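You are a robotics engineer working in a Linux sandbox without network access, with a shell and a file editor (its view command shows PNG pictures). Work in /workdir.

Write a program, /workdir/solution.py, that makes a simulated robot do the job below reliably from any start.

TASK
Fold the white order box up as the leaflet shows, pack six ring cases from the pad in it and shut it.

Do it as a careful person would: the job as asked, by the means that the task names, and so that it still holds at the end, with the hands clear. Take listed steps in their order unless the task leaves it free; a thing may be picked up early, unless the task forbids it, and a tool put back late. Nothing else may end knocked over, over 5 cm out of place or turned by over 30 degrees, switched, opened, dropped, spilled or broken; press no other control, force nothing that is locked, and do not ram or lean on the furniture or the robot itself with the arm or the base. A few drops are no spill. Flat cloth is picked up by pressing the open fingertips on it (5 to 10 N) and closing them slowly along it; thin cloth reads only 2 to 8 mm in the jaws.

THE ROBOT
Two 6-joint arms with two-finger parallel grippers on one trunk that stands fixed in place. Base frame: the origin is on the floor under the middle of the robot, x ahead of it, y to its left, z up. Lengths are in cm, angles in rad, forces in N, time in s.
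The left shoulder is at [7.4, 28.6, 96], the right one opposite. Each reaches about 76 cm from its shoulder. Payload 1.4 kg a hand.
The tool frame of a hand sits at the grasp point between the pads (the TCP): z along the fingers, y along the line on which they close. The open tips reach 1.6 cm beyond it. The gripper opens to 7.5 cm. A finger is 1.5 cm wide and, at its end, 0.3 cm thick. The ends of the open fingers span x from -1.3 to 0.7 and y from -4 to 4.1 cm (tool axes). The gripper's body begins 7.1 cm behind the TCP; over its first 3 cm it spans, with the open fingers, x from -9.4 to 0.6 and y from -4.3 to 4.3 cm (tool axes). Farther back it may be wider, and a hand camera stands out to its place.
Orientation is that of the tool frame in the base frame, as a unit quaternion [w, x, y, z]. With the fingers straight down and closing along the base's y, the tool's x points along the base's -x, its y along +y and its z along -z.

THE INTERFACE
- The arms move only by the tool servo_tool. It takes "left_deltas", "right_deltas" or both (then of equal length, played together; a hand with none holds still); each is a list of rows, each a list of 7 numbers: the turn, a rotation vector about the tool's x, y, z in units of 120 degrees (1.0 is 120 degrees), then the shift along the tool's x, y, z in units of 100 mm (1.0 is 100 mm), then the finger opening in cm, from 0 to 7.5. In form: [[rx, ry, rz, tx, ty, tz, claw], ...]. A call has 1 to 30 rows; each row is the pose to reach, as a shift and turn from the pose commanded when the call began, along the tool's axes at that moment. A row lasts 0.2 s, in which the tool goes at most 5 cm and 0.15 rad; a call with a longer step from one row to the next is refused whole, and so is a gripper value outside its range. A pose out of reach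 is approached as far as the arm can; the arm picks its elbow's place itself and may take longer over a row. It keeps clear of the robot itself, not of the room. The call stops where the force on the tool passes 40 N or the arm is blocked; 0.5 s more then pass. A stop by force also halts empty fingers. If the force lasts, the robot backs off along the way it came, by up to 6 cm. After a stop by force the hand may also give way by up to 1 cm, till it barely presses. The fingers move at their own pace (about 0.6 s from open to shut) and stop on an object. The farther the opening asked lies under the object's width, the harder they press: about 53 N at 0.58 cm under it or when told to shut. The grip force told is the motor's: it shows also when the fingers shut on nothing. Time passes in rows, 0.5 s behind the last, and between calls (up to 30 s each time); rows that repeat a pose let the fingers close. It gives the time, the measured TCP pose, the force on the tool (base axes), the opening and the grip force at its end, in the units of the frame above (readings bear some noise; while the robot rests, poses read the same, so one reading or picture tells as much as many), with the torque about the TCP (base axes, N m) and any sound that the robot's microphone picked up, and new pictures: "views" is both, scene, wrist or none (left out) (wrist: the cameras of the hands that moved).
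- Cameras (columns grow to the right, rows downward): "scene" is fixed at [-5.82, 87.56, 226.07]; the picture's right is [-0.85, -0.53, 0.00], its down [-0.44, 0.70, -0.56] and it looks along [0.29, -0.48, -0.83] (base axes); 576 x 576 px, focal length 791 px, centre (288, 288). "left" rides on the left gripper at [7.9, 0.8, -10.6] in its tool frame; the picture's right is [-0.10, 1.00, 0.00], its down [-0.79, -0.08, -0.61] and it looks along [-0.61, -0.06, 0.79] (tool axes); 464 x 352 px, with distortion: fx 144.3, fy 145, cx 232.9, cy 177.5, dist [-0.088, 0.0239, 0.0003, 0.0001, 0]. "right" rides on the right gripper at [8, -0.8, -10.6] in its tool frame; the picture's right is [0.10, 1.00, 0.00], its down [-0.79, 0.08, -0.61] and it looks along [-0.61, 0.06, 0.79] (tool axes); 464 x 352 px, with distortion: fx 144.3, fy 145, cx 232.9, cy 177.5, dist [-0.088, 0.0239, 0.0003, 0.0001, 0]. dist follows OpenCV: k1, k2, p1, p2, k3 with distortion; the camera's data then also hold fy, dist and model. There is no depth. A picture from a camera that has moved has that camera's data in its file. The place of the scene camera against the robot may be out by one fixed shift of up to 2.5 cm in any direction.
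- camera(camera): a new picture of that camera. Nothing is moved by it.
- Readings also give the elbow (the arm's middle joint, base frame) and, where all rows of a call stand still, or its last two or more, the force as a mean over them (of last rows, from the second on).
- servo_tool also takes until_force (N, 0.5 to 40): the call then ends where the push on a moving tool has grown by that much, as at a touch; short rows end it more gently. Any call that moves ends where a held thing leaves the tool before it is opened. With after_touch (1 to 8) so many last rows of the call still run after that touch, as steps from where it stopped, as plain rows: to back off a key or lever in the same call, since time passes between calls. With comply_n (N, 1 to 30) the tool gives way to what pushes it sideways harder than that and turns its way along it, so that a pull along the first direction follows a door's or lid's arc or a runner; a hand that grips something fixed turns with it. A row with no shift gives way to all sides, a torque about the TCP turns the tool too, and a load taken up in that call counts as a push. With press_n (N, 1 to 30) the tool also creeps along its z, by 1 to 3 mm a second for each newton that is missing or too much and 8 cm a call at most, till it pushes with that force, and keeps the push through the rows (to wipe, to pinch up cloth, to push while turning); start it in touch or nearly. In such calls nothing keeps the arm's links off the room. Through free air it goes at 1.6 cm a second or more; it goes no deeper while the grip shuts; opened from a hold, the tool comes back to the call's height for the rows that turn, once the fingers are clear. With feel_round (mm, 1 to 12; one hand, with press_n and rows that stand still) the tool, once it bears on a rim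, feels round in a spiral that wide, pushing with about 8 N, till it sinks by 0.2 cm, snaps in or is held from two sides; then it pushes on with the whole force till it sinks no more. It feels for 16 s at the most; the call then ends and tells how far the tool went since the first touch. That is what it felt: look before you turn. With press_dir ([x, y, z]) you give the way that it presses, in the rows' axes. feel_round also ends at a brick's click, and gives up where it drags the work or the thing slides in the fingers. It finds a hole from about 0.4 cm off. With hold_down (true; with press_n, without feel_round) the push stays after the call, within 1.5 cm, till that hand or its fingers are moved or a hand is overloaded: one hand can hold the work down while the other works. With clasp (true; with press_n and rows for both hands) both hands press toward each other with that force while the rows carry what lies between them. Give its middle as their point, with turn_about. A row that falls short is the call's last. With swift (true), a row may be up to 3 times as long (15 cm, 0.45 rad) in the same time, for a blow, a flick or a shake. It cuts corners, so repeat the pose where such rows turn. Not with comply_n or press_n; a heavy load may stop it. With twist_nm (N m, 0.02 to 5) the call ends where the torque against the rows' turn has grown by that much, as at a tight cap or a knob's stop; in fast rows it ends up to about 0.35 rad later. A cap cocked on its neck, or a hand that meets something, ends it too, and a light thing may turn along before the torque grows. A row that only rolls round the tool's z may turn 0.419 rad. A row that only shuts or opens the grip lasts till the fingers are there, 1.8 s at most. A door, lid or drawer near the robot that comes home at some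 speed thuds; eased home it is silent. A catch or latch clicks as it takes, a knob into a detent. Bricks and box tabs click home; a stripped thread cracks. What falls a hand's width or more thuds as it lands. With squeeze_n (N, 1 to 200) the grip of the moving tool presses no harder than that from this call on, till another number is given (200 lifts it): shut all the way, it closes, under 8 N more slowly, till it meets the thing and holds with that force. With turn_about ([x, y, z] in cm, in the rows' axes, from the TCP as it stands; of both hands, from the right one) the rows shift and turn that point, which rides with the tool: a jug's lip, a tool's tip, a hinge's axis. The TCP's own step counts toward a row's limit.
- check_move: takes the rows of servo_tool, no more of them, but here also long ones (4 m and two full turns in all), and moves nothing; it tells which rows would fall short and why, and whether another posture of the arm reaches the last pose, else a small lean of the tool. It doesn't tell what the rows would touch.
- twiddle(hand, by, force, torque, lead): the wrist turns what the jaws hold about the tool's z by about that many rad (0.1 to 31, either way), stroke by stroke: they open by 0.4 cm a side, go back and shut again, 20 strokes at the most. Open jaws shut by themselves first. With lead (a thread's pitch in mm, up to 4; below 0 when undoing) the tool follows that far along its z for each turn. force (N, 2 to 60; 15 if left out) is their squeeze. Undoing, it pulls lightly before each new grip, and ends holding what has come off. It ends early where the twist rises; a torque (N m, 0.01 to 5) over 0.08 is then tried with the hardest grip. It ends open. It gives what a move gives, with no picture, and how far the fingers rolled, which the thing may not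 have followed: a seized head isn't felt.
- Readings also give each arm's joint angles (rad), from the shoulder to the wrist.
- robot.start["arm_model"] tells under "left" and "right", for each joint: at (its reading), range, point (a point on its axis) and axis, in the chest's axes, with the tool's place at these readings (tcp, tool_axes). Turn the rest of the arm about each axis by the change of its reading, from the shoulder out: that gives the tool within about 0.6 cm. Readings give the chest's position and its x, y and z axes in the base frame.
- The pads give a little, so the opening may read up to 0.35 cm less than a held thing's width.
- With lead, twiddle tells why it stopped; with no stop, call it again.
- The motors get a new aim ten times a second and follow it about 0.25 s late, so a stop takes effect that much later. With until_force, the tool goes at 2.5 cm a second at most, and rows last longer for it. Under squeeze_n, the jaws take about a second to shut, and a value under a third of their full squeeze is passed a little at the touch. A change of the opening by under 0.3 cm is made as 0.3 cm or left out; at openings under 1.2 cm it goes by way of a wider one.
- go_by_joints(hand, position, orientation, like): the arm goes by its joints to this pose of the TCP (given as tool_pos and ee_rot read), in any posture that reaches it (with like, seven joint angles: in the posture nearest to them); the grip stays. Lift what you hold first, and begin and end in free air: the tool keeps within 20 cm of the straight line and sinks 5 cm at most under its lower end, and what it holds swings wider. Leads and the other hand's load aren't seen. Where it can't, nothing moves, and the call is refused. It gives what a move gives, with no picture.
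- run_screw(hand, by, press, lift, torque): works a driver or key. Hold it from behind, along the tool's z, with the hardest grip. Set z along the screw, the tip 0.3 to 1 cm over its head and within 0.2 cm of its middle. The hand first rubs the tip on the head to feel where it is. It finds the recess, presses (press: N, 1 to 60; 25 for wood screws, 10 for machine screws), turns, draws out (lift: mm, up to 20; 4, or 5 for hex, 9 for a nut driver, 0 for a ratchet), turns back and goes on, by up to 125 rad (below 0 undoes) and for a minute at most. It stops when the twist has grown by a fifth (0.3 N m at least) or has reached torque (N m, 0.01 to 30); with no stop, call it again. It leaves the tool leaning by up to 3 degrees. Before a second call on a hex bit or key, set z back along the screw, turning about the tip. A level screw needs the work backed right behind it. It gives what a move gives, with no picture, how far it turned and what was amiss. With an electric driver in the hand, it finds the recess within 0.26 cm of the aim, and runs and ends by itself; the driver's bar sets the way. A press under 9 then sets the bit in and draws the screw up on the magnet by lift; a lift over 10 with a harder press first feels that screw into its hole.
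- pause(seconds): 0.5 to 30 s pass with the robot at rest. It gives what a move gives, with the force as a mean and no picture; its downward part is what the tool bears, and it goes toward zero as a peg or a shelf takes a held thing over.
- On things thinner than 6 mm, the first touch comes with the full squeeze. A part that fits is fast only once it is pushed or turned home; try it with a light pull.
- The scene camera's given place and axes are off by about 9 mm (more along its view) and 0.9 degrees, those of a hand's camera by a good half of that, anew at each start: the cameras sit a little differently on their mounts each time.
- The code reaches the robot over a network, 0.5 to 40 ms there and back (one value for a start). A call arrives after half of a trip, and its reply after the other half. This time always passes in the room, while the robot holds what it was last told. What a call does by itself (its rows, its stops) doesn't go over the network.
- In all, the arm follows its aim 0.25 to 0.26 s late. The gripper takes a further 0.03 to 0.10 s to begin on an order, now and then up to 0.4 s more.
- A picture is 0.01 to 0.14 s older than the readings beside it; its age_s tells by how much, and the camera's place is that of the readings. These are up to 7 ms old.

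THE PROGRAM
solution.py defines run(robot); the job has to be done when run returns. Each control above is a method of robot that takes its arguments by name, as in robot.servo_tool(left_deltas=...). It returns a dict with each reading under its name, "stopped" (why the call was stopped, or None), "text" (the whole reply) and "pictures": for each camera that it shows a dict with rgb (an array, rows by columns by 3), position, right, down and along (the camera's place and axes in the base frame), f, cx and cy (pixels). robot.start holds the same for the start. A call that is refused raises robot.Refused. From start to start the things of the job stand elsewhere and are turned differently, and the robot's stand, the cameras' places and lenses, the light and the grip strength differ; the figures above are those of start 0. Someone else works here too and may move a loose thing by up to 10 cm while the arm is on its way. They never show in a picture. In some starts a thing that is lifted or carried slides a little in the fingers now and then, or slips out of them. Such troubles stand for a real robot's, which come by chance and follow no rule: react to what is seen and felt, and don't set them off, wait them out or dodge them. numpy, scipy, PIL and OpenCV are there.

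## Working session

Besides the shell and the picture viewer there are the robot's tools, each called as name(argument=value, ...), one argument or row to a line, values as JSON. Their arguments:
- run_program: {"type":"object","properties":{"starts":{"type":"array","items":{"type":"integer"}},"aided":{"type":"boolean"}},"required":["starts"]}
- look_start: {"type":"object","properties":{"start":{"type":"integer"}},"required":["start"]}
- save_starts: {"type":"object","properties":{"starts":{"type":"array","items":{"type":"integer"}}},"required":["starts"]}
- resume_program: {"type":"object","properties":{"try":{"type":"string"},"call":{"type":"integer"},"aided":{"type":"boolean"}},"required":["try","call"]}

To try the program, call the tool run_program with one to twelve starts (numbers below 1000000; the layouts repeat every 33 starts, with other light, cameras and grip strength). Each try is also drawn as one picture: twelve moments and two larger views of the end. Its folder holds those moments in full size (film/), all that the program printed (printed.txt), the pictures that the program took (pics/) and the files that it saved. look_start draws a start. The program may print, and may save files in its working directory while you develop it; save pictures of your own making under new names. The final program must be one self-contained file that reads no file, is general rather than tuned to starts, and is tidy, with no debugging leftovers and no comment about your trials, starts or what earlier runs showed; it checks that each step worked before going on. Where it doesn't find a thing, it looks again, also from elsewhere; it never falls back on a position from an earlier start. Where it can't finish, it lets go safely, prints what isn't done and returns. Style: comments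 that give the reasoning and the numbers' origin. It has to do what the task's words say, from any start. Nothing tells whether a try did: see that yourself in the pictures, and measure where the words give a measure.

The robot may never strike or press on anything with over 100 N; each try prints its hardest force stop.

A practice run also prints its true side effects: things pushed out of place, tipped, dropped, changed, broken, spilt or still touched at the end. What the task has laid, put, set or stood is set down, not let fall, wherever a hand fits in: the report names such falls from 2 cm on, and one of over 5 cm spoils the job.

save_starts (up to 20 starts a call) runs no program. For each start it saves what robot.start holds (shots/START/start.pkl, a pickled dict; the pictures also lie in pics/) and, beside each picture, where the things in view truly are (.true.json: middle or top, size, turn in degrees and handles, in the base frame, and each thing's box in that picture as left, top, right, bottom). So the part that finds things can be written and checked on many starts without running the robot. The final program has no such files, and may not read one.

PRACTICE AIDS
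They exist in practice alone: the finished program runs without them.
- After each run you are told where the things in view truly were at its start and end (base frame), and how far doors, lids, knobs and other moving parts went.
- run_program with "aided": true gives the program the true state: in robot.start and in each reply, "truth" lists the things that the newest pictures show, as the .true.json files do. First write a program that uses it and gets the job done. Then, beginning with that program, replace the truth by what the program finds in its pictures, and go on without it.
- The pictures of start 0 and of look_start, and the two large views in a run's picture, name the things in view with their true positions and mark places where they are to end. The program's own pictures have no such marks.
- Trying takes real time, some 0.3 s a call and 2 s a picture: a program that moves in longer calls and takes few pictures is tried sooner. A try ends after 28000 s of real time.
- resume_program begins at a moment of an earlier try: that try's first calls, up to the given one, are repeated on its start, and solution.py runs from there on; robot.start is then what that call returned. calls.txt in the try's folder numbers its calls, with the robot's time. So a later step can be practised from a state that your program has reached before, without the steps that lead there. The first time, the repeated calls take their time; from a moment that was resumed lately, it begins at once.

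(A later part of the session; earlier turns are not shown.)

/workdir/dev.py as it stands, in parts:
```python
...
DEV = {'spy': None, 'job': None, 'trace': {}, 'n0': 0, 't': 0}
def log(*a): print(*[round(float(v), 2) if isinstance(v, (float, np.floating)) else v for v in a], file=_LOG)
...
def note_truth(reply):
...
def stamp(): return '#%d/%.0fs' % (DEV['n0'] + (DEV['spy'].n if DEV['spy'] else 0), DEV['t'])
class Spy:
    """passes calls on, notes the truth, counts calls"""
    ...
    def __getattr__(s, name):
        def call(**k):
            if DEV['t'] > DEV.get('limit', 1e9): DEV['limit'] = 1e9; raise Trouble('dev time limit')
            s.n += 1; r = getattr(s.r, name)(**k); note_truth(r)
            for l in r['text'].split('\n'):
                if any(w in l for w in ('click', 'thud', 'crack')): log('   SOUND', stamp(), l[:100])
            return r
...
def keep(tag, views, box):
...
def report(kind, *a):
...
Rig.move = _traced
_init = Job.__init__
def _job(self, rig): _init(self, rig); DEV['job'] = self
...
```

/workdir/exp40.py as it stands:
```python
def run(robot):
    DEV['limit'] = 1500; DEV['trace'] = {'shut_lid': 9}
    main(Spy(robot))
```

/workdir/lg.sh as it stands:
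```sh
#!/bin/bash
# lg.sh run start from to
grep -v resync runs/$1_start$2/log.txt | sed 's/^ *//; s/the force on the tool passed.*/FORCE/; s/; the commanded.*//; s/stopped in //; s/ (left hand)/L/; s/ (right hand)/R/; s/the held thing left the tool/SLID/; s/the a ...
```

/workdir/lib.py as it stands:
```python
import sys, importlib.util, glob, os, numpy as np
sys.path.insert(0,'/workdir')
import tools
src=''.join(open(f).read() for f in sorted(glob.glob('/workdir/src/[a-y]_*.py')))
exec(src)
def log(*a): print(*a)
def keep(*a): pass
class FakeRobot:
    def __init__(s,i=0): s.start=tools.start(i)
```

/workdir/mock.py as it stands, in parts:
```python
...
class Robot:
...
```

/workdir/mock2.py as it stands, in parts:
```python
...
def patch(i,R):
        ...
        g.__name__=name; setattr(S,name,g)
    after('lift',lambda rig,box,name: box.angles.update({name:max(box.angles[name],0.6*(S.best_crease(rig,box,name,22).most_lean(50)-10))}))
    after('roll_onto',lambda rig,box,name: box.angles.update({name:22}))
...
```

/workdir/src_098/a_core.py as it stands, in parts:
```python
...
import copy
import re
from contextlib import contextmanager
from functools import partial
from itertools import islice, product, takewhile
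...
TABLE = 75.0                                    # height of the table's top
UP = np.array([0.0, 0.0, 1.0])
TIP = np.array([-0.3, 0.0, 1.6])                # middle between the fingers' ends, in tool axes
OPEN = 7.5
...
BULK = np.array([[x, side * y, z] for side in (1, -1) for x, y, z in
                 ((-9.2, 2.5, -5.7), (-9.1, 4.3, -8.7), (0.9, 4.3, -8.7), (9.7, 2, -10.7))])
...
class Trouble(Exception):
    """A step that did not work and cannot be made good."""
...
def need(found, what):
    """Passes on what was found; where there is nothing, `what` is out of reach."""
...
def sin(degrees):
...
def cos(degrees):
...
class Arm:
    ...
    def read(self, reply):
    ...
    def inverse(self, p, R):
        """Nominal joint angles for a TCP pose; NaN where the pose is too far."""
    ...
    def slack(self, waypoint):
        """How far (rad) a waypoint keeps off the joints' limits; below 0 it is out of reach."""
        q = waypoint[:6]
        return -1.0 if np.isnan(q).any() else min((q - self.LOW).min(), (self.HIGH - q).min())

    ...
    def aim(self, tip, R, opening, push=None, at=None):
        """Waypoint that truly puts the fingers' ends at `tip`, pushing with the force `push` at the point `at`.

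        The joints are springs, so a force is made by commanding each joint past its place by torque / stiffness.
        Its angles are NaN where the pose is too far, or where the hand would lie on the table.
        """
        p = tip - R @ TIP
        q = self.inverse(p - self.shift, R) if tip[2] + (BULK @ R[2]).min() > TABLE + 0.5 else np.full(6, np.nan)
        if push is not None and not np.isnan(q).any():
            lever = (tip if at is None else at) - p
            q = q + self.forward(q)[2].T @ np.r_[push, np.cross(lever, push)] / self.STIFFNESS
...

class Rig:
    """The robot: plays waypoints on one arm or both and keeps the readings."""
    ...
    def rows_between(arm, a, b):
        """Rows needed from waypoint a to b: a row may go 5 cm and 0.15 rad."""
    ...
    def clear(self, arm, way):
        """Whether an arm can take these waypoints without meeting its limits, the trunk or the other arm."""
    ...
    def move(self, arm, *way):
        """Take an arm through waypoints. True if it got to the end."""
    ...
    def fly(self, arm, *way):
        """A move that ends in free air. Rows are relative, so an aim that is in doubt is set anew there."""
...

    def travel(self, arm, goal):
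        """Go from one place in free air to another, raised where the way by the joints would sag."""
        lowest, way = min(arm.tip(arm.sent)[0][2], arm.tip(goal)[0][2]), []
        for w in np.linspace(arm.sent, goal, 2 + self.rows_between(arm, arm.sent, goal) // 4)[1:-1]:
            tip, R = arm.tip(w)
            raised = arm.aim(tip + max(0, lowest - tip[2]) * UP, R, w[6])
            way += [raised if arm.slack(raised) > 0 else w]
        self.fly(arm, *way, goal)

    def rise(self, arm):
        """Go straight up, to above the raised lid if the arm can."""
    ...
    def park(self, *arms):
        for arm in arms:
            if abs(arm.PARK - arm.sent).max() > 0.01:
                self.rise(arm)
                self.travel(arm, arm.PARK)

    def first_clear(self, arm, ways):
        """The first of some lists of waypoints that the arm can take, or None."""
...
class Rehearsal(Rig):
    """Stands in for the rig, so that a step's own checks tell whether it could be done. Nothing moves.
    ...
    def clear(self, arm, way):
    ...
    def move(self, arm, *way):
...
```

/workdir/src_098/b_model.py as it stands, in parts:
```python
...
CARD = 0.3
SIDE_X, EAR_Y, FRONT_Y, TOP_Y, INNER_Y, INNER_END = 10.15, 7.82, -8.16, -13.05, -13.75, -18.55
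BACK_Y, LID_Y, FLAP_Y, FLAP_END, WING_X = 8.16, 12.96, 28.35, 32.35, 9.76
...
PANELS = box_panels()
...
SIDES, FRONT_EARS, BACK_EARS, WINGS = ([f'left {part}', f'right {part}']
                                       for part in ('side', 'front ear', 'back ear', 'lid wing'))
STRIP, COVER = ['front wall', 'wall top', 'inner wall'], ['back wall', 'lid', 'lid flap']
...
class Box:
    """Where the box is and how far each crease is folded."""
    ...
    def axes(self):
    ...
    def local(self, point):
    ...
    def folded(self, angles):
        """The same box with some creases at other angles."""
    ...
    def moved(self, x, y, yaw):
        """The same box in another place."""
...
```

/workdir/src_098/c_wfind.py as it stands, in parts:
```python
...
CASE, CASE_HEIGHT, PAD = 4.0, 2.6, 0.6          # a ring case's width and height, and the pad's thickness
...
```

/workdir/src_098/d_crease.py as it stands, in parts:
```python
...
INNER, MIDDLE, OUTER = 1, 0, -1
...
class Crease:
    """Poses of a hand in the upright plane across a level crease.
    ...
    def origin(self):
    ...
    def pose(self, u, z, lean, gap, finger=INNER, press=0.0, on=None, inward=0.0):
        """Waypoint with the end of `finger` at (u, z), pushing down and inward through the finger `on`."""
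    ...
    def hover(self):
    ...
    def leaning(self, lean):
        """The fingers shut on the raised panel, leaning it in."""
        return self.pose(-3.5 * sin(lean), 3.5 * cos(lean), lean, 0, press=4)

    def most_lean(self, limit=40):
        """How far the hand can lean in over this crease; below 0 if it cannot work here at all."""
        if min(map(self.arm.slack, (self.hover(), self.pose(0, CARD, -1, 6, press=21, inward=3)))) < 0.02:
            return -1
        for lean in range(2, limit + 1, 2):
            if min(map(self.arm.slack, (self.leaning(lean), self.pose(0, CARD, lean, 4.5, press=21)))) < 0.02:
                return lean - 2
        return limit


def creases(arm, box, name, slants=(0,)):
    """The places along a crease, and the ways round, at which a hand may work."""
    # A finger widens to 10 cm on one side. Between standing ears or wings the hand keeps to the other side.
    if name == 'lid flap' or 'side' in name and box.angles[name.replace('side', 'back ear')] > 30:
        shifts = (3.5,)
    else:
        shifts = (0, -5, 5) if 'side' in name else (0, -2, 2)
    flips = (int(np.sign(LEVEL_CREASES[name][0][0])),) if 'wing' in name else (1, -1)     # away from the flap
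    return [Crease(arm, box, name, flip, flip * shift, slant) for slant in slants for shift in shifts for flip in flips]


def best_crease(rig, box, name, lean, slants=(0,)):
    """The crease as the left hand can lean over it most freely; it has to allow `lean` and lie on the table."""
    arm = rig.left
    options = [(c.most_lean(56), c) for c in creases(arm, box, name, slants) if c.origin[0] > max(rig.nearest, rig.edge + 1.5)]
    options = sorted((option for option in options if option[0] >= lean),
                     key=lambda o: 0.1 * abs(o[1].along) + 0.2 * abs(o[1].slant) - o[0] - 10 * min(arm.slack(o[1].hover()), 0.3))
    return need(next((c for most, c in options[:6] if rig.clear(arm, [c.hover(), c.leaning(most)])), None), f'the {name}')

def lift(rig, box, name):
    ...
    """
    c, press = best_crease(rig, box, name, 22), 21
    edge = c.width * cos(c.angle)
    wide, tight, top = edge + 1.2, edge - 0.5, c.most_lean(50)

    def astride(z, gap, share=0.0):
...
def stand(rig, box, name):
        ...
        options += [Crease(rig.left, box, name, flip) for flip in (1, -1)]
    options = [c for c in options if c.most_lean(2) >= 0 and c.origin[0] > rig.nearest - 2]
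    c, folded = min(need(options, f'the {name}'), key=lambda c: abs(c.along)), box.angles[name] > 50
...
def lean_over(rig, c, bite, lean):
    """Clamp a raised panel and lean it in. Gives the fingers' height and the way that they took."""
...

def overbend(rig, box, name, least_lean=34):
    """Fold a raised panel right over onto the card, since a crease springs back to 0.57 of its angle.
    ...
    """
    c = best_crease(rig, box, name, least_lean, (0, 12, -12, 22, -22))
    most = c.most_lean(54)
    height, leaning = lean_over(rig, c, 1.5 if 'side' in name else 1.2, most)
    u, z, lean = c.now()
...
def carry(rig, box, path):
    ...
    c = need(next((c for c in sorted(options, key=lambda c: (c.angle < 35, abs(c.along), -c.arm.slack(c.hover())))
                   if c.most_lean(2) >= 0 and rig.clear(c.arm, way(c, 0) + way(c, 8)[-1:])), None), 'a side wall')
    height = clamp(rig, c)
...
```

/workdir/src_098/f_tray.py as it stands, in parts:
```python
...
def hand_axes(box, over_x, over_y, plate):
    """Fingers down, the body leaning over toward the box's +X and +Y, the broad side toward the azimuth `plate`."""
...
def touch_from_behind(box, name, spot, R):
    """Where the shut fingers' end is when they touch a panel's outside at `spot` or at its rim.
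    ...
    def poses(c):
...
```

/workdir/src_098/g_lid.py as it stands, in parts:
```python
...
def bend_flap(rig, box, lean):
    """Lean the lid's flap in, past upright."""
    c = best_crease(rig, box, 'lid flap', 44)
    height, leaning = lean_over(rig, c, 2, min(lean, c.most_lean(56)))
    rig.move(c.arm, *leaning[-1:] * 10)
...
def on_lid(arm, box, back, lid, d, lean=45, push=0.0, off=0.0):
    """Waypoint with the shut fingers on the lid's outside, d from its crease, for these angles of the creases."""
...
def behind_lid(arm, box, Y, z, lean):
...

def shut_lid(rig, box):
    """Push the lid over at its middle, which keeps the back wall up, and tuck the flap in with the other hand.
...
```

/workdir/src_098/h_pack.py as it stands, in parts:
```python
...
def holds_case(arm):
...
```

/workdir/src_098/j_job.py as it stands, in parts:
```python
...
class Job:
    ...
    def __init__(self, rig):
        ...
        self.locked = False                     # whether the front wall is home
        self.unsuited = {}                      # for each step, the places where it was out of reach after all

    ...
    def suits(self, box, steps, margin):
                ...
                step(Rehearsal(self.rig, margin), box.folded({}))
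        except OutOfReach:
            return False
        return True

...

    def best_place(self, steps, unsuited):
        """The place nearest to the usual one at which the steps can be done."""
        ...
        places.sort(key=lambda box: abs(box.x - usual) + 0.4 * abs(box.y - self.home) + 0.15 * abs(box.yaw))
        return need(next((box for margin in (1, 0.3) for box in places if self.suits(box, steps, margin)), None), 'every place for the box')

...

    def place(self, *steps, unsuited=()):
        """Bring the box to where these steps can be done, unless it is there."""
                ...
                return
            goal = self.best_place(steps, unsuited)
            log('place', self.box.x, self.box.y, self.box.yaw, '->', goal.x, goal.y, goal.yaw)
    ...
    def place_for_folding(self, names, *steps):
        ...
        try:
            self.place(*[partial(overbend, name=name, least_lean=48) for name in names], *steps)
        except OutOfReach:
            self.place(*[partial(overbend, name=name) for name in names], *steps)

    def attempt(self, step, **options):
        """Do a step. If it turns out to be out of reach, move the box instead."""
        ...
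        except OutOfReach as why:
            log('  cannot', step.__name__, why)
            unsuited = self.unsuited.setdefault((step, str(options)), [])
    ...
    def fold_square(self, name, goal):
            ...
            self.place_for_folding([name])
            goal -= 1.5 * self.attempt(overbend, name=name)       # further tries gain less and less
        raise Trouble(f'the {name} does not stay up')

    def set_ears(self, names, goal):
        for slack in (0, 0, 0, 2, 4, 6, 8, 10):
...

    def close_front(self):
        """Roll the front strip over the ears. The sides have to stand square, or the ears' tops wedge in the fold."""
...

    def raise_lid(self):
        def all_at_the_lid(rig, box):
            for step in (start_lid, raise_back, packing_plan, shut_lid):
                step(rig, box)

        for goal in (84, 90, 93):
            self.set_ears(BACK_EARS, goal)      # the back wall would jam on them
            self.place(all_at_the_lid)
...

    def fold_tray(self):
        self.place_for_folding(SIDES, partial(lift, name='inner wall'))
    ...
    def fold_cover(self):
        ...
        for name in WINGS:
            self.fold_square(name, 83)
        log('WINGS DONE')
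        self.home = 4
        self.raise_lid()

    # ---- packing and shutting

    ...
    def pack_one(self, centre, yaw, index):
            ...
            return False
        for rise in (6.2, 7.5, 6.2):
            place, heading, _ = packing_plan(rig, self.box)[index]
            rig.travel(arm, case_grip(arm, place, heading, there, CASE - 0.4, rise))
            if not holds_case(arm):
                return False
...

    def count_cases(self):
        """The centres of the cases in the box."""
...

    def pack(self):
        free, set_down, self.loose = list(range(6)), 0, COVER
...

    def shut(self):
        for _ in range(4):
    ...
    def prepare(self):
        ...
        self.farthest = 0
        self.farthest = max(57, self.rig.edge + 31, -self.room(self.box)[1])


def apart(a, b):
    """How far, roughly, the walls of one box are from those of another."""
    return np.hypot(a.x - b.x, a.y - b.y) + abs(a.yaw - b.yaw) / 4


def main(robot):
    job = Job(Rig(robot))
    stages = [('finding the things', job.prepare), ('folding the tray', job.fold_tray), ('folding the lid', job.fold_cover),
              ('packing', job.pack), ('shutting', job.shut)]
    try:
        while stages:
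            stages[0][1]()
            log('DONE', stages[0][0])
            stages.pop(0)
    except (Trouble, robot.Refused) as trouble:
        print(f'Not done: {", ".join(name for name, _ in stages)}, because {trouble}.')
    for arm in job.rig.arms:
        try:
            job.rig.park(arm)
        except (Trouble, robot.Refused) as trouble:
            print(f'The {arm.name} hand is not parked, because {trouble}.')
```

```bash
cd /workdir && python3 --version && export OMP_NUM_THREADS=1 && cat > t84.py <<'E'
"""t84.py RUN: moves of the cases before packing"""
import pickle,glob,numpy as np,sys
for f in sorted(glob.glob('runs/%s_start*/kept.pkl'%sys.argv[1])):
    last=None; ev=[]
    with open(f,'rb') as fh:
        while True:
            try: tag,views,box,T,seen,cases,st=pickle.load(fh)
            except EOFError: break
            if tag in('over','count'): break
            if len(cases)<6: continue
            P=np.array([c[0][:2] for c in cases])
            if last is not None and abs(P-last).max()>0.5: ev.append((st,np.linalg.norm(P-last,axis=1).round(1).tolist()))
            last=P
    if ev: print(f[14:-9],ev[:4])
E
python3 t84.py 096; ./lg.sh 096 72 1 200 100 | awk -F'[/s]' '/^#/{t=$2} t>690 && t<830' | head -30
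```

```text
Python 3.13.15
69 [('#178/219s', [0.8, 0.4, 0.2, 0.8, 0.3, 0.4])]
72 [('#501/748s', [0.6, 0.6, 0.6, 0.7, 0.7, 0.6])]
#463/697s see 0.64/485 at 36.3 13.0 -14 err 0.2 0.1 -0.3 lbe=95 rbe=94 llw=6(0) rlw=-0? lf=1
#463/697s lift lid flap
#477/715s see 0.64/486 at 36.3 12.3 -14 err 0.2 0.1 0.2 lbe=94 rbe=94 llw=5(0) rlw=-0? lf=1
#477/715s lift lid flap
#490/731s see 0.62/490 at 36.3 11.9 -14 err 0.2 0.0 0.4 lbe=95 rbe=94 llw=6(0) rlw=0? lf=22
#490/731s stand lid flap
#501/748s see 0.62/488 at 36.1 12.2 -14 err 0.2 -0.0 0.2 lbe=94 rbe=94 llw=5(0) rlw=-1? lf=44
#501/748s bend_flap
pressed 40 (3.5, 0, 1) [-1.4  1.6 39.2] w 0.2 f 4 true 129 mv [-0.2 -0.2]
#517/773s see 0.60/511 at 36.0 11.9 -14 err 0.1 0.1 -0.5 lbe=94 rbe=93 llw=5(0) rlw=-1? lf=72
#517/773s roll_onto left lid wing
#532/797s see 0.60/515 at 36.1 11.3 -13 err 0.2 -0.0 0.2 lbe=94 rbe=93 llw=28 rlw=-1? lf=73
#532/797s roll_onto right lid wing
#546/820s see 0.62/546 at 36.0 10.9 -12 err 0.2 -0.1 -0.5 lbe=93? rbe=93 llw=28? rlw=19? lf=72?
place 35.97 10.92 -12.5 -> 36.5 13.85 -16
#549/824s carry
```

```bash
cd /workdir && python3 - <<'E'
import re
def sub(path, old, new, count=1):
    s=open(path).read()
    assert s.count(old)>=1, (path, old[:60])
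    assert count!=1 or s.count(old)==1, ('many', path, old[:60])
    open(path,'w').write(s.replace(old,new))
A='src/a_core.py'
sub(A,'import re\nfrom contextlib','import re\nfrom bisect import bisect\nfrom contextlib')
sub(A,'''        """How far (rad) a waypoint keeps off the joints' limits; below 0 it is out of reach."""
        q = waypoint[:6]
''','''        """How far (rad) a waypoint keeps off the joints' limits, as read and in truth; below 0 it is out of reach."""
        q = np.array([waypoint[:6], waypoint[:6] + self.offsets])
''')
sub(A,'''        Its angles are NaN where the pose is too far, or where the hand would lie on the table.
        """
        p = tip - R @ TIP
        q = self.inverse(p - self.shift, R) if tip[2] + (BULK @ R[2]).min() > TABLE + 0.5 else np.full(6, np.nan)
        if push is not None and not np.isnan(q).any():
''','''        Its angles are NaN where the pose is too far, the wrist would be at its stop or the hand would lie on the table.
        """
        p = tip - R @ TIP
        q = self.inverse(p - self.shift, R)
        if not (abs(q[3]) < np.pi / 2 and tip[2] + (BULK @ R[2]).min() > TABLE + 0.5):
            q = np.full(6, np.nan)
        elif push is not None:
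''')
sub(A,'''    def travel(self, arm, goal):
        """Go from one place in free air to another, raised where the way by the joints would sag."""
        lowest, way = min(arm.tip(arm.sent)[0][2], arm.tip(goal)[0][2]), []
        for w in np.linspace(arm.sent, goal, 2 + self.rows_between(arm, arm.sent, goal) // 4)[1:-1]:
            tip, R = arm.tip(w)
            raised = arm.aim(tip + max(0, lowest - tip[2]) * UP, R, w[6])
            way += [raised if arm.slack(raised) > 0 else w]
        self.fly(arm, *way, goal)
''','''    def travel(self, arm, goal, arch=0.0):
        """Go from one place in free air to another, keeping `arch` above the lower of the two where the arm can."""
        lowest, way = min(arm.tip(arm.sent)[0][2], arm.tip(goal)[0][2]) + arch, []
        for w in np.linspace(arm.sent, goal, 2 + self.rows_between(arm, arm.sent, goal) // (1 if arch else 4))[1:-1]:
            tip, R = arm.tip(w)
            raised = (arm.aim(tip + share * max(0, lowest - tip[2]) * UP, R, w[6]) for share in (1, 0.7, 0.4))
            way += [next((option for option in raised if arm.slack(option) > 0), w)]
        self.fly(arm, *way, goal)
''')
D='src/d_crease.py'
sub(D,'''        """The fingers shut on the raised panel, leaning it in."""
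        return self.pose(-3.5 * sin(lean), 3.5 * cos(lean), lean, 0, press=4)

    def most_lean(self, limit=40):
        """How far the hand can lean in over this crease; below 0 if it cannot work here at all."""
        if min(map(self.arm.slack, (self.hover(), self.pose(0, CARD, -1, 6, press=21, inward=3)))) < 0.02:
            return -1
        for lean in range(2, limit + 1, 2):
            if min(map(self.arm.slack, (self.leaning(lean), self.pose(0, CARD, lean, 4.5, press=21)))) < 0.02:
                return lean - 2
        return limit
''','''        """The fingers shut on the raised panel, leaning it in."""
        return [self.pose(-3.5 * sin(lean), 3.5 * cos(lean), lean, 0)]

    def flattening(self, lean):
        """The same, and then the outer finger pressing the panel down on the card."""
        return self.leaning(lean) + [self.pose(-3.2, 0.9, lean, 1.1, OUTER, 13, inward=1.3)]

    def pinching(self, lean):
        """The flat panel pinched across its width and tipped up."""
        return [self.pose(0, CARD, angle, 4.5, press=press) for angle, press in ((-1, 21), (lean, 0), (lean, 21))]

    def in_reach(self):
        astride = self.pose(2.9 * cos(min(self.angle, 90)), 4, -3, OPEN, MIDDLE)
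        return min(map(self.arm.slack, (self.hover(), astride))) > 0.02

    def most_lean(self, poses, limit):
        """How far the hand can lean in over this crease for these poses; below 0 if it cannot work here at all."""
        def too_far(lean):
            return min(map(self.arm.slack, poses(self, lean))) < 0.02

        return bisect(range(limit + 1), False, key=too_far) - 1 if self.in_reach() and not too_far(0) else -1
''')
sub(D,'''def best_crease(rig, box, name, lean, slants=(0,)):''','''def best_crease(rig, box, name, poses, lean, slants=(0,)):''')
sub(D,'''    options = [(c.most_lean(56), c) for c in creases(arm, box, name, slants) if c.origin[0] > max(rig.nearest, rig.edge + 1.5)]
''','''    options = [(c.most_lean(poses, 54), c) for c in creases(arm, box, name, slants) if c.origin[0] > max(rig.nearest, rig.edge + 1.5)]
''')
sub(D,'[c.hover(), c.leaning(most)]','[c.hover(), *c.leaning(most)]')
sub(D,"c, press = best_crease(rig, box, name, 22), 21","c, press = best_crease(rig, box, name, Crease.pinching, 20), 21")
sub(D,"c.most_lean(50)\n","c.most_lean(Crease.pinching, 50)\n")
sub(D,"if c.most_lean(2) >= 0 and c.origin[0] > rig.nearest - 2]","if c.in_reach() and c.origin[0] > rig.nearest - 2]")
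sub(D,"if c.most_lean(2) >= 0 and rig.clear","if c.in_reach() and rig.clear")
sub(D,'''def overbend(rig, box, name, least_lean=34):''','''def overbend(rig, box, name, least_lean=30):''')
sub(D,'''    c = best_crease(rig, box, name, least_lean, (0, 12, -12, 22, -22))
    most = c.most_lean(54)
''','''    c = best_crease(rig, box, name, Crease.flattening, least_lean, (0, 12, -12, 22, -22))
    most = c.most_lean(Crease.flattening, 54)
''')
G='src/g_lid.py'
sub(G,'''    c = best_crease(rig, box, 'lid flap', 44)
    height, leaning = lean_over(rig, c, 2, min(lean, c.most_lean(56)))''','''    c = best_crease(rig, box, 'lid flap', Crease.leaning, 44)
    height, leaning = lean_over(rig, c, 2, min(lean, c.most_lean(Crease.leaning, 56)))''')
sub(G,'''    c = best_crease(rig, box, 'lid flap', 44)
    height, most = c.width - 2, c.most_lean(58)''','''    c = best_crease(rig, box, 'lid flap', Crease.leaning, 44)
    height, most = c.width - 2, c.most_lean(Crease.leaning, 58)''')
E
cat > t85.py <<'E'
exec(open('/workdir/lib.py').read())
rig=Rig(FakeRobot(0)); arm=rig.left
for name in ('left side','left lid wing','right side','right lid wing'):
  print(name)
  for y in (11,14,26):
    for yaw in (-16,0,16):
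        row=[]
        for x in (38,41,44,47):
            box=Box(x,y,yaw,{name:40})
            best=max(((c.most_lean(Crease.flattening,54),-abs(c.slant),c.slant,c.origin[0]) for c in creases(arm,box,name,(0,12,-12,22,-22)) if c.origin[0]>29.5),default=(-1,0,0,0))
            row+=['%3d(%3d,%2.0f)'%(best[0],best[2],best[3])]
        print('  ',y,'%3d'%yaw,*row)
E
OMP_NUM_THREADS=1 python3 t85.py | head -30
```

```text
left side
   11 -16  44(-12,30)  41(-12,30)  37(-22,34)  34(-22,36)
   11   0  -1(  0, 0)  47(-12,31)  42(-12,34)  37(-12,37)
   11  16  54( 22,30)  54( 22,33)  52( 22,33)  47( 22,36)
   14 -16  45(-12,30)  42(-12,30)  37(-12,33)  34(-22,36)
   14   0  -1(  0, 0)  47(-12,31)  42(-12,34)  37(-12,37)
   14  16  54( 22,30)  54( 22,33)  51( 22,33)  46( 22,36)
   26 -16  52(-12,30)  47(-12,33)  43(-12,36)  38(-12,39)
   26   0  -1(  0, 0)  47(-12,31)  42(-12,34)  37(-12,37)
   26  16  54( 22,30)  51(-12,31)  46(-12,34)  42(-12,37)
left lid wing
   11 -16  45(-12,35)  40(-12,38)  37(-22,41)  34(-22,44)
   11   0  -1(  0, 0)  45(-12,31)  40(-12,34)  37(-22,37)
   11  16  -1(  0, 0)  -1(  0, 0)  -1(  0, 0)  46( 22,32)
   14 -16  46(-12,35)  41(-12,38)  37(-12,41)  36(-22,44)
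   14   0  -1(  0, 0)  46(-12,31)  41(-12,34)  37(-22,37)
   14  16  -1(  0, 0)  -1(  0, 0)  -1(  0, 0)  44( 22,32)
   26 -16  -1(  0,35)  -1(  0,38)  -1(  0,41)  -1(  0,44)
   26   0  -1(  0, 0)  46(-12,31)  42(-12,34)  37(-12,37)
   26  16  -1(  0, 0)  -1(  0, 0)  -1(  0, 0)  41(-12,31)
right side
   11 -16  54(  0,49)  54(-12,51)  -1(  0,55)  -1(  0,58)
   11   0  54(  0,48)  54(  0,51)  54(-12,54)  -1(  0,57)
   11  16  54(  0,48)  54(  0,49)  54( 12,52)  54(-12,55)
   14 -16  54(  0,49)  54(  0,52)  -1(  0,55)  -1(  0,58)
   14   0  54(  0,48)  54(  0,51)  54(  0,54)  -1(  0,57)
   14  16  54(  0,49)  54(  0,51)  54(  0,52)  54(  0,55)
   26 -16  54(  0,49)  54(  0,52)  54(  0,55)  -1(  0,58)
   26   0  54(  0,48)  54(  0,51)  54(  0,54)  -1(  0,57)
   26  16  54(  0,49)  54(  0,52)  54(  0,55)  54(  0,55)
```

```bash
cd /workdir && cat > ed.py <<'E'
def sub(path, old, new, count=1):
    path='/workdir/src/'+path if '/' not in path and path!='dev.py' else path
    s=open(path).read()
    assert s.count(old)>=1, (path, old[:60])
    assert count!=1 or s.count(old)==1, ('many', path, old[:60])
    open(path,'w').write(s.replace(old,new))
def between(path, start, end, new):
    path='/workdir/src/'+path
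    s=open(path).read(); i=s.index(start); j=s.index(end,i) if end else len(s)
    open(path,'w').write(s[:i]+new+s[j:])
E
python3 - <<'E'
from ed import *
between('g_lid.py','def shut_lid(rig, box):',None,'''def pushing_lid(arm, box, *steps):
    """Waypoints on the lid over an upright back wall, for steps of its angle, the distance from its crease and the push."""
    return [on_lid(arm, box, 90, lid, d, np.interp(lid, [30, 84], [42, 20]), push) for lid, d, push in steps]


def lid_over(arm, box):
    """Waypoints that push the lid over until the flap hangs before the front wall. A push at its middle keeps the back wall up."""
    back, lid = box.angles['back wall'], box.angles['lid']
    if lid < 25:
        way, steps = standing_lid(arm, box), ((30, 8.5, 1.8), (40, 9, 1.9), (48, 9, 2), (56, 9, 2))
    else:                                       # bent as it is, its wings would land on the ears unless the back wall rises first
        way = [behind_lid(arm, box, 24, 14, 30), behind_lid(arm, box, 16, 7, 42), on_lid(arm, box, back, lid, 1.5, 42, off=1.5)]
        way += [on_lid(arm, box, b, lid, 1.5, 42, push) for b, push in np.linspace([back, 0], [90, 3], 6)]
        steps = [(max(lid, l), d, push) for l, d, push in ((48, 1.5, 3), (52, 3, 2.7), (56, 5, 2.4), (59, 7, 2.2))]
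    return way + pushing_lid(arm, box, *steps, (62, 9, 2), (65, 9, 2))


def tucking(arm, box, R, flap):
    """The right hand's ways: to stand before the front wall, to leave there, and four for tucking the flap in."""
    def at(Y, z, press=0.0):
        return arm.aim(box.at(0, Y, z), R, 0, -press * UP)

    def on_flap(lid, angle, r, off=0.0):
        shape = box.folded({'back wall': 90, 'lid': lid, 'lid flap': angle})
        tip, _, normal = touch_from_behind(shape, 'lid flap', (-2, FLAP_Y + r), R)
        return arm.aim(tip - off * normal, R, 0, (angle - flap) / 20 * normal)

    wall = FRONT_Y - 0.5
    return ([at(wall - 2, z) for z in (9, 4, 1.5)] + [at(wall - 1, 1)] + [at(wall, z) for z in (0.9, 0.9, 0.9, 0.5)] +
            [at(wall, 0.25, press) for press in (0, 4, 8, 12)],
            [at(wall, 0.25, 5), at(wall - 0.3, 1), at(-12, 5)],
            [at(-12, 9), on_flap(66, flap, 3.7, 1.5)] + [on_flap(66, angle, r) for angle, r in np.linspace([flap, 3.7], [118, 3.2], 6)],
            [on_flap(71, 116, 3)], [on_flap(76, 116, 2.3)], [at(-9, 6.5), at(-13, 10)])


def shut_lid(rig, box):
    """The left hand pushes the lid over. The right one first keeps the box from sliding away, then tucks the flap in."""
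    left, right = rig.arms
    flap, over, lowered = box.angles['lid flap'], lid_over(left, box), partial(pushing_lid, left, box)
    options = (hand_axes(box, x, y, plate) for y in (-40, -50) for x in (0, -10, -20, -30) for plate in (0, -30))
    R, = need(next(([R] for R in options if rig.clear(right, sum(tucking(right, box, R, flap), []))), None), 'the lid flap')
    home = lowered((90, 9, 5), (90, 9, 8), (90, 9, 10))
    need(rig.clear(left, over + home), 'the lid')
    stop, aside, *_ = tucking(right, box, R, flap)
    rig.travel(right, stop[0])
    rig.move(right, *stop[1:])
    rig.travel(left, over[0])
    rig.move(left, *np.repeat(over[1:], 3, 0))
    if box.local(left.tip()[0])[2] > 10.3:      # the finger should be 9 cm up by now, so a wing stands on a wall
        rig.move(left, *over[-3::-2], over[0])
        return rig.park(right, left)
    rig.move(right, *np.repeat(aside, 3, 0))
    for flap in (flap, 45):                     # a flap that has missed is flattened on the wall
        *_, tuck, lower, lowest, away = tucking(right, box, R, flap)
        for arm, way in ((right, tuck), (left, lowered((70, 9, 2.5))), (right, lower), (left, lowered((75, 9, 3))),
                         (right, lowest), (left, lowered((81, 9, 4))), (right, away), (left, lowered((86, 9, 4)))):
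            rig.move(arm, *np.repeat(way, 3, 0))
        report('tuck', rig, box, True)
        # The finger is 5.7 cm up if the flap has gone in and 7.6 cm if it stands on the wall, where it would be crushed.
        if box.local(left.tip()[0])[2] < 6.9:
            rig.move(left, *np.repeat(home, 3, 0))
            box.angles |= {'back wall': 90, 'lid': 90, 'lid flap': 90}
            break
        rig.move(left, *np.repeat(lowered((74, 9, 2), (65, 9, 1.5)), 4, 0))
    else:
        box.angles |= {'back wall': 50, 'lid': 45, 'lid flap': 55}
    rig.park(right, left)
''')
sub('a_core.py','''            if abs(arm.PARK - arm.sent).max() > 0.01:
                self.rise(arm)
''','''            if abs(arm.PARK - arm.sent).max() > 0.01:
                if max(0.1, arm.sent[6]) < arm.width < 1.5:       # a step that was broken off has left card in the jaws
                    self.move(arm, *[np.r_[arm.q, 3]] * 4)
                self.rise(arm)
''')
J='j_job.py'
sub(J,"def best_place(self, steps, unsuited):","def best_place(self, steps, unsuited, margins):")
sub(J,"for margin in (1, 0.3) for box","for margin in margins for box")
sub(J,"def place(self, *steps, unsuited=()):","def place(self, *steps, unsuited=(), margins=(1, 0.3)):")
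sub(J,"self.best_place(steps, unsuited)","self.best_place(steps, unsuited, margins)")
sub(J,'''            except OutOfReach:
                continue
''','''            except OutOfReach:
                self.rig.park(self.left)
''')
between(J,'''        try:
            self.place(*[partial(overbend, name=name, least_lean=48)''','    def attempt','''        for lean in (43, 40, 37):
            with suppress(OutOfReach):
                return self.place(*[partial(overbend, name=name, least_lean=lean) for name in names], *steps, margins=[1])
        self.place(*[partial(overbend, name=name) for name in names], *steps)

''')
sub('a_core.py','import contextmanager','import contextmanager, suppress')
sub(J,"goal -= 1.5 * self.attempt(overbend, name=name)       # further tries gain less and less","goal -= self.attempt(overbend, name=name)             # further tries gain less and less")
sub(J,"self.fold_square(name, 83)","self.fold_square(name, 87)")
sub(J,'''            for step in (start_lid, raise_back, packing_plan, shut_lid):
                step(rig, box)
''','''            packing_plan(rig, box.moved(box.x + 0.7, box.y + 1, box.yaw))       # the box creeps a little
            for step in (start_lid, raise_back, packing_plan, shut_lid):
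                step(rig, box)
''')
sub(J,'''        for rise in (6.2, 7.5, 6.2):
            place, heading, _ = packing_plan(rig, self.box)[index]
            rig.travel(arm, case_grip(arm, place, heading, there, CASE - 0.4, rise))
''','''        for rise in (6.2, 7, 6.2):
            place, heading, _ = packing_plan(rig, self.box)[index]
            rig.travel(arm, case_grip(arm, place, heading, there, CASE - 0.4, rise), 3)       # the arm sags as it swings
''')
sub('dev.py',"_init = Job.__init__","""_clear = Rig.clear
def _clear2(self, arm, way):
    ok = _clear(self, arm, way); return ok
_init = Job.__init__""")
sub('dev.py',"""_clear = Rig.clear
def _clear2(self, arm, way):
    ok = _clear(self, arm, way); return ok
""","")
sub('dev.py',"s.n += 1; r = getattr(s.r, name)(**k); note_truth(r)","s.n += 1; r = getattr(s.r, name)(**k); note_truth(r)\n            if name == 'check_move' and 'fall short' in r['text']: DEV['short'] = stamp() + r['text'][:260].replace('\\n', ' ')")
sub(J,"log('  cannot', step.__name__, why)","log('  cannot', step.__name__, why, DEV.get('short'))")
E
sed -i "s/DEV\['limit'\] = 1500/DEV['limit'] = 2200/" exp40.py; grep -n "most_lean\|leaning(" src/*.py | grep -v "^src/d_crease"
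```

```text
src/g_lid.py:8:    height, leaning = lean_over(rig, c, 2, min(lean, c.most_lean(Crease.leaning, 56)))
src/g_lid.py:44:    height, most = c.width - 2, c.most_lean(Crease.leaning, 58)
```

```bash
cd /workdir && python3 - <<'E'
from ed import *
J='j_job.py'
between(J,'    def fold_tray(self):','    # ---- packing and shutting','')
sub(J,'''    def set_ears(self, names, goal):''','''    def raise_sides(self):
        self.place_for_folding(SIDES, partial(lift, name='inner wall'))
        for name in sorted(SIDES, key=lambda name: -self.box.angles[name]):
            self.loose += [ear for ear in FRONT_EARS + BACK_EARS if PANELS[ear][0] == name and ear not in self.loose]
            self.fold_square(name, 86)

    def set_ears(self, names, goal):''')
sub(J,'''    def close_front(self):''','''    def turn_ears_in(self):
        self.start_panel('inner wall', 10)      # the ears would be in the way of that later
        self.set_ears(BACK_EARS, 86)
        self.set_ears(FRONT_EARS, 76)

    def close_front(self):''')
sub(J,'''    def raise_lid(self):
''','''    def crease_lid(self):
        """Crease the flap and the wings while the table backs the lid. A wing under 85 degrees lands on the side wall."""
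        self.loose, self.seen, self.home = BACK_EARS + WINGS + ['lid flap'], False, 11
        at_the_flap = partial(lift, name='lid flap'), partial(bend_flap, lean=44)
        try:
            self.place_for_folding(WINGS, *at_the_flap, *[partial(roll_onto, name=name) for name in WINGS])
        except OutOfReach:
            self.place(*at_the_flap)
        self.fold_flap()
        for name in WINGS:
            self.start_panel(name, 9)
        for name in WINGS:
            self.fold_square(name, 87)

    def raise_lid(self):
''')
sub(J,'''        for goal in (84, 90, 93):
''','''        self.home = 4
        for goal in (84, 90, 93):
''')
between(J,'''        for rise in (6.2, 7, 6.2):''','    def count_cases','''        try:
            return self.bring_case(index, there)
        except Trouble:                         # back onto the pad with it
            rig.travel(arm, case_grip(arm, centre, heading, slant, CASE - 0.4, 5.5), 3)
            set_case(rig, centre, heading, slant)
            raise

    def bring_case(self, index, slant):
        """Carry the held case over its place, check that the box is still there and set the case down."""
        rig, arm = self.rig, self.right
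        for rise in (6.2, 7, 6.2):
            place, heading, _ = packing_plan(rig, self.box)[index]
            rig.travel(arm, case_grip(arm, place, heading, slant, CASE - 0.4, rise), 3)       # the arm sags as it swings
            if not holds_case(arm):
                return False
            before, view = self.box, rig.view(arm)
            keep('over', [view], self.box)
            box, share = self.fit([view], [])
            if share > 0.3 and apart(box, before) < 1:          # two views found it better than this one can
                break
            self.box = box if share > 0.4 else before
        set_case(rig, *packing_plan(rig, self.box)[index][:2], slant)
        return True

''')
between(J,'''    def pack(self):''','''    def shut(self):''','''    def free_places(self, centres):
        return [i for i, (place, *_) in enumerate(packing_plan(self.rig, self.box))
                if all(abs(self.box.axes.T @ (centre - place)).max() > 4.3 for centre in centres)]

    def pack(self):
        self.loose = COVER
        if not self.suits(self.box, [packing_plan], 0):
            self.place(packing_plan, shut_lid)
        free = self.free_places(self.count_cases() if self.packed else [])
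        for _ in range(14):
            case = self.next_case()
            if case and free and self.pack_one(*case, free[0]):
                free, self.packed = free[1:], self.packed + 1
                if free:
                    continue
            centres = self.count_cases()        # one may have slipped from the fingers into the box
            log('count', [self.box.local(centre)[:2].round(1).tolist() for centre in centres])
            if len(centres) >= 6 or self.packed >= 6 and not case:
                return
            free = self.free_places(centres)
        raise Trouble('not all six ring cases are in the box')

''')
sub(J,'''        self.unsuited = {}  ''','''        self.packed = 0                         # how many cases have been set down in it
        self.unsuited = {}  ''')
between(J,'def main(robot):',None,'''def main(robot):
    job = Job(Rig(robot))
    stages = [('finding the things', job.prepare), ('raising the sides', job.raise_sides), ('turning the ears in', job.turn_ears_in),
              ('locking the front wall', job.close_front), ('creasing the lid', job.crease_lid),
              ('raising the back wall', job.raise_lid), ('packing', job.pack), ('shutting the lid', job.shut)]
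    setbacks = 0
    while stages and setbacks < 3:              # a stage begins from what it sees, so it can be begun anew
        try:
            stages[0][1]()
            log('DONE', stages[0][0], stamp())
            stages.pop(0)
        except (Trouble, robot.Refused) as trouble:
            print(f'Setback in {stages[0][0]}: {trouble}.')
            log('SETBACK', trouble, DEV.get('short'))
            setbacks, job.seen = setbacks + 1, False
            job.withdraw()
    job.withdraw()
    if stages:
        print(f'Not done: {", ".join(name for name, _ in stages)}.')
''')
sub(J,'''        self.farthest = max(57, self.rig.edge + 31, -self.room(self.box)[1])
''','''        self.farthest = max(57, self.rig.edge + 31, -self.room(self.box)[1])

    def withdraw(self):
        for arm in (self.right, self.left):
            try:
                self.rig.park(arm)
            except (Trouble, self.rig.robot.Refused) as trouble:
                print(f'The {arm.name} hand is not parked: {trouble}.')
''')
sub('dev.py',"if DEV['t'] > DEV.get('limit', 1e9): DEV['limit'] = 1e9; raise Trouble('dev time limit')","if DEV['t'] > DEV.get('limit', 1e9): raise SystemError('dev time limit')")
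E
cat > exp40.py <<'E'


def run(robot):
    DEV['limit'] = 2000; DEV['trace'] = {'shut_lid': 12}
    try: main(Spy(robot))
    except SystemError as e: print(e)
E
./mk.sh exp40.py && export OMP_NUM_THREADS=1 OPENBLAS_NUM_THREADS=1 && sed -i "s/S.best_crease(rig,box,name,22).most_lean(50)/S.best_crease(rig,box,name,S.Crease.pinching,20).most_lean(S.Crease.pinching,50)/" mock2.py && (timeout 500 python3 mock2.py 0 11 14 17 > tmp/m1.txt 2>&1 & timeout 500 python3 mock2.py 29 6 10 3 > tmp/m2.txt 2>&1; wait; cat tmp/m1.txt tmp/m2.txt)
```

```text
Setback in raising the sides: the box cannot be moved.
Setback in raising the sides: the box cannot be moved.
Setback in raising the sides: the box cannot be moved.
Not done: raising the sides, turning the ears in, locking the front wall, creasing the lid, raising the back wall, packing, shutting the lid.
0 e 35 cpu 133 t 28 checks 983 cannot 3 42 14 -32|42 14 -32|42 14 -32
Setback in raising the sides: the box cannot be moved.
Setback in raising the sides: the box cannot be moved.
Setback in raising the sides: the box cannot be moved.
Not done: raising the sides, turning the ears in, locking the front wall, creasing the lid, raising the back wall, packing, shutting the lid.
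11 e 30 cpu 2 t 30 checks 17 cannot 3 41 14 8|41 14 8|41 14 8
Setback in raising the sides: the box cannot be moved.
Setback in raising the sides: the box cannot be moved.
Setback in raising the sides: the box cannot be moved.
Not done: raising the sides, turning the ears in, locking the front wall, creasing the lid, raising the back wall, packing, shutting the lid.
14 e 30 cpu 2 t 23 checks 17 cannot 3 41 30 8|41 30 8|41 30 8
Setback in raising the sides: the box cannot be moved.
Setback in raising the sides: the box cannot be moved.
Setback in raising the sides: the box cannot be moved.
Not done: raising the sides, turning the ears in, locking the front wall, creasing the lid, raising the back wall, packing, shutting the lid.
17 e 30 cpu 2 t 28 checks 17 cannot 3 41 14 8|41 14 8|41 14 8
Setback in raising the sides: the box cannot be moved.
Setback in raising the sides: the box cannot be moved.
Setback in raising the sides: the box cannot be moved.
Not done: raising the sides, turning the ears in, locking the front wall, creasing the lid, raising the back wall, packing, shutting the lid.
29 e 35 cpu 2 t 24 checks 17 cannot 3 44 28 16|44 28 16|44 28 16
Setback in raising the sides: the box cannot be moved.
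Setback in raising the sides: the box cannot be moved.
Setback in raising the sides: the box cannot be moved.
Not done: raising the sides, turning the ears in, locking the front wall, creasing the lid, raising the back wall, packing, shutting the lid.
6 e 20 cpu 3 t 24 checks 17 cannot 3 41 26 0|41 26 0|41 26 0
Setback in raising the sides: the box cannot be moved.
Setback in raising the sides: the box cannot be moved.
Setback in raising the sides: the box cannot be moved.
Not done: raising the sides, turning the ears in, locking the front wall, creasing the lid, raising the back wall, packing, shutting the lid.
10 e 35 cpu 3 t 25 checks 23 cannot 3 44 24 16|44 24 16|44 24 16
Setback in raising the sides: the box cannot be moved.
Setback in raising the sides: the box cannot be moved.
Setback in raising the sides: the box cannot be moved.
Not done: raising the sides, turning the ears in, locking the front wall, creasing the lid, raising the back wall, packing, shutting the lid.
3 e 30 cpu 2 t 27 checks 17 cannot 3 41 15 8|41 15 8|41 15 8
```

```bash
cd /workdir && export OMP_NUM_THREADS=1 && cat tmp/mock/11.txt | head; cat > t86.py <<'E'
exec(open('/workdir/lib.py').read())
rig=Rig(FakeRobot(0)); arm=rig.left
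box=Box(43,14,0)
for n in SIDES:
  for c in creases(arm,box,n): print(n,c.along,c.flip,c.in_reach(),c.most_lean(Crease.pinching,54),[round(arm.slack(w),2) for w in c.pinching(0)])
E
python3 t86.py
```

```text
pad [[32.0, -33.0], [46.79999923706055, -37.79999923706055], [54.400001525878906, -14.0], [39.599998474121094, -9.199999809265137]]
DONE finding the things #6/5s
place 46.7 11.7 11.0 -> 41.0 14.29 8
#15/12s carry
#17/15s lift left side
#17/15s lift right side
#17/15s carry
SETBACK the box cannot be moved None
place 46.7 11.7 11.0 -> 41.0 14.29 8
#24/19s carry
left side 0 1 False -1 [np.float64(0.03), np.float64(0.04), np.float64(0.04)]
left side 0 -1 True 43 [np.float64(0.86), np.float64(0.92), np.float64(0.87)]
left side -5 1 True 47 [np.float64(0.21), np.float64(0.21), np.float64(0.21)]
left side 5 -1 True 40 [np.float64(0.99), np.float64(0.95), np.float64(0.97)]
left side 5 1 False -1 [np.float64(-0.12), np.float64(-0.11), np.float64(-0.11)]
left side -5 -1 True 45 [np.float64(0.72), np.float64(0.79), np.float64(0.74)]
right side 0 1 False -1 [-1.0, np.float64(-0.11), np.float64(-0.05)]
right side 0 -1 False -1 [np.float64(0.25), np.float64(0.25), np.float64(0.25)]
right side -5 1 False -1 [-1.0, -1.0, -1.0]
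right side 5 -1 True 54 [np.float64(0.35), np.float64(0.35), np.float64(0.35)]
right side 5 1 False -1 [np.float64(0.3), np.float64(0.31), np.float64(0.37)]
right side -5 -1 False -1 [np.float64(0.16), np.float64(0.16), np.float64(0.16)]
```

```bash
cd /workdir && python3 - <<'E'
from ed import *
sub('d_crease.py','[c.hover(), *c.leaning(most)]','[c.hover(), *poses(c, most)]')
E
./mk.sh exp40.py && export OMP_NUM_THREADS=1 OPENBLAS_NUM_THREADS=1 && (timeout 570 python3 mock2.py 11 14 17 0 > tmp/m1.txt 2>&1 & timeout 570 python3 mock2.py 29 6 10 3 > tmp/m2.txt 2>&1; wait; cat tmp/m1.txt tmp/m2.txt)
```

```text
11 e 30 cpu 17 t 690 checks 139 cannot 0 41 14 8|41 14 8|40 11 -8|41 4 0
14 e 30 cpu 21 t 775 checks 177 cannot 2 41 30 8|41 30 8|40 30 0|41 20 0|41 18 -8|35 17 0
17 e 30 cpu 19 t 741 checks 155 cannot 0 41 14 8|41 14 8|41 14 8|41 14 8|40 11 -8|41 4 0
0 e 35 cpu 112 t 798 checks 769 cannot 3 42 14 -32|42 14 -32|44 14 16|43 14 0|43 11 -16|43 11 0|40 11 -16|43 4 0
Setback in raising the back wall: every place for the box is out of reach.
Setback in raising the back wall: every place for the box is out of reach.
Setback in raising the back wall: every place for the box is out of reach.
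Not done: raising the back wall, packing, shutting the lid.
29 e 35 cpu 36 t 587 checks 236 cannot 3 44 28 16|44 28 16|43 27 0|43 17 0|44 15 -8|40 17 -16
6 e 20 cpu 24 t 724 checks 151 cannot 1 41 26 0|41 26 0|42 27 8|40 13 -8
10 e 35 cpu 46 t 805 checks 289 cannot 3 44 24 16|44 24 16|43 22 0|43 11 0|43 11 -16|43 11 0|40 12 -16|43 10 -8
3 e 30 cpu 17 t 684 checks 139 cannot 0 41 15 8|41 15 8|40 11 -8|41 4 0
```

```bash
cd /workdir && export OMP_NUM_THREADS=1 && cat > t86.py <<'E'
import sys, io, numpy as np
from mock import S, Robot
R=Robot(29); S._LOG=io.StringIO(); S.save_state=lambda:None; S.report=lambda *a:None; rig=S.Rig(R); rig.edge=33.5; rig.park(*rig.arms)
for x,y,yaw in ((40,14,0),(41.5,14,0),(41.5,17,0),(40,17,-16),(43,17,-8),(41.5,17,8)):
    out=[]
    for step in (S.start_lid,S.raise_back,S.packing_plan,lambda r,b:S.packing_plan(r,b.moved(b.x+.7,b.y+1,b.yaw)),S.shut_lid):
        box=S.Box(x,y,yaw,S.LOCKED|{'lid flap':70,'left lid wing':90,'right lid wing':90,'left back ear':95,'right back ear':95})
        try: step(S.Rehearsal(rig,0.3),box); out+=['ok']
        except S.OutOfReach as e: out+=[str(e)[4:14]]
    print(x,y,yaw,out)
box=S.Box(41.5,17,0)
for heading in (0,45,90):
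  for slant in (20,30,40,45):
    print(heading,slant,[S.case_grip(rig.right,box.at(X,Y,1.6),heading,slant,5,r)[2:6].round(2).tolist() for X,Y,r in ((5.9,3.4,7),(5.9,3.4,0))])
E
python3 t86.py
```

```text
40 14 0 ['ok', 'ok', 'ok', 'inside of ', 'ok']
41.5 14 0 ['ok', 'ok', 'inside of ', 'inside of ', 'ok']
41.5 17 0 ['ok', 'ok', 'inside of ', 'inside of ', 'ok']
40 17 -16 ['ok', 'lid is out', 'ok', 'inside of ', 'lid is out']
43 17 -8 ['ok', 'lid is out', 'inside of ', 'inside of ', 'lid is out']
41.5 17 8 ['lid flap i', 'ok', 'inside of ', 'inside of ', 'ok']
0 20 [[nan, nan, nan, nan], [nan, nan, nan, nan]]
0 30 [[nan, nan, nan, nan], [nan, nan, nan, nan]]
0 40 [[nan, nan, nan, nan], [nan, nan, nan, nan]]
0 45 [[nan, nan, nan, nan], [nan, nan, nan, nan]]
45 20 [[nan, nan, nan, nan], [nan, nan, nan, nan]]
45 30 [[nan, nan, nan, nan], [nan, nan, nan, nan]]
45 40 [[0.54, 0.67, 1.64, 0.09], [0.71, 0.45, 1.64, 0.09]]
45 45 [[0.88, 0.39, 1.65, 0.08], [0.96, 0.21, 1.65, 0.08]]
90 20 [[nan, nan, nan, nan], [nan, nan, nan, nan]]
90 30 [[nan, nan, nan, nan], [nan, nan, nan, nan]]
90 40 [[nan, nan, nan, nan], [nan, nan, nan, nan]]
90 45 [[nan, nan, nan, nan], [nan, nan, nan, nan]]
```

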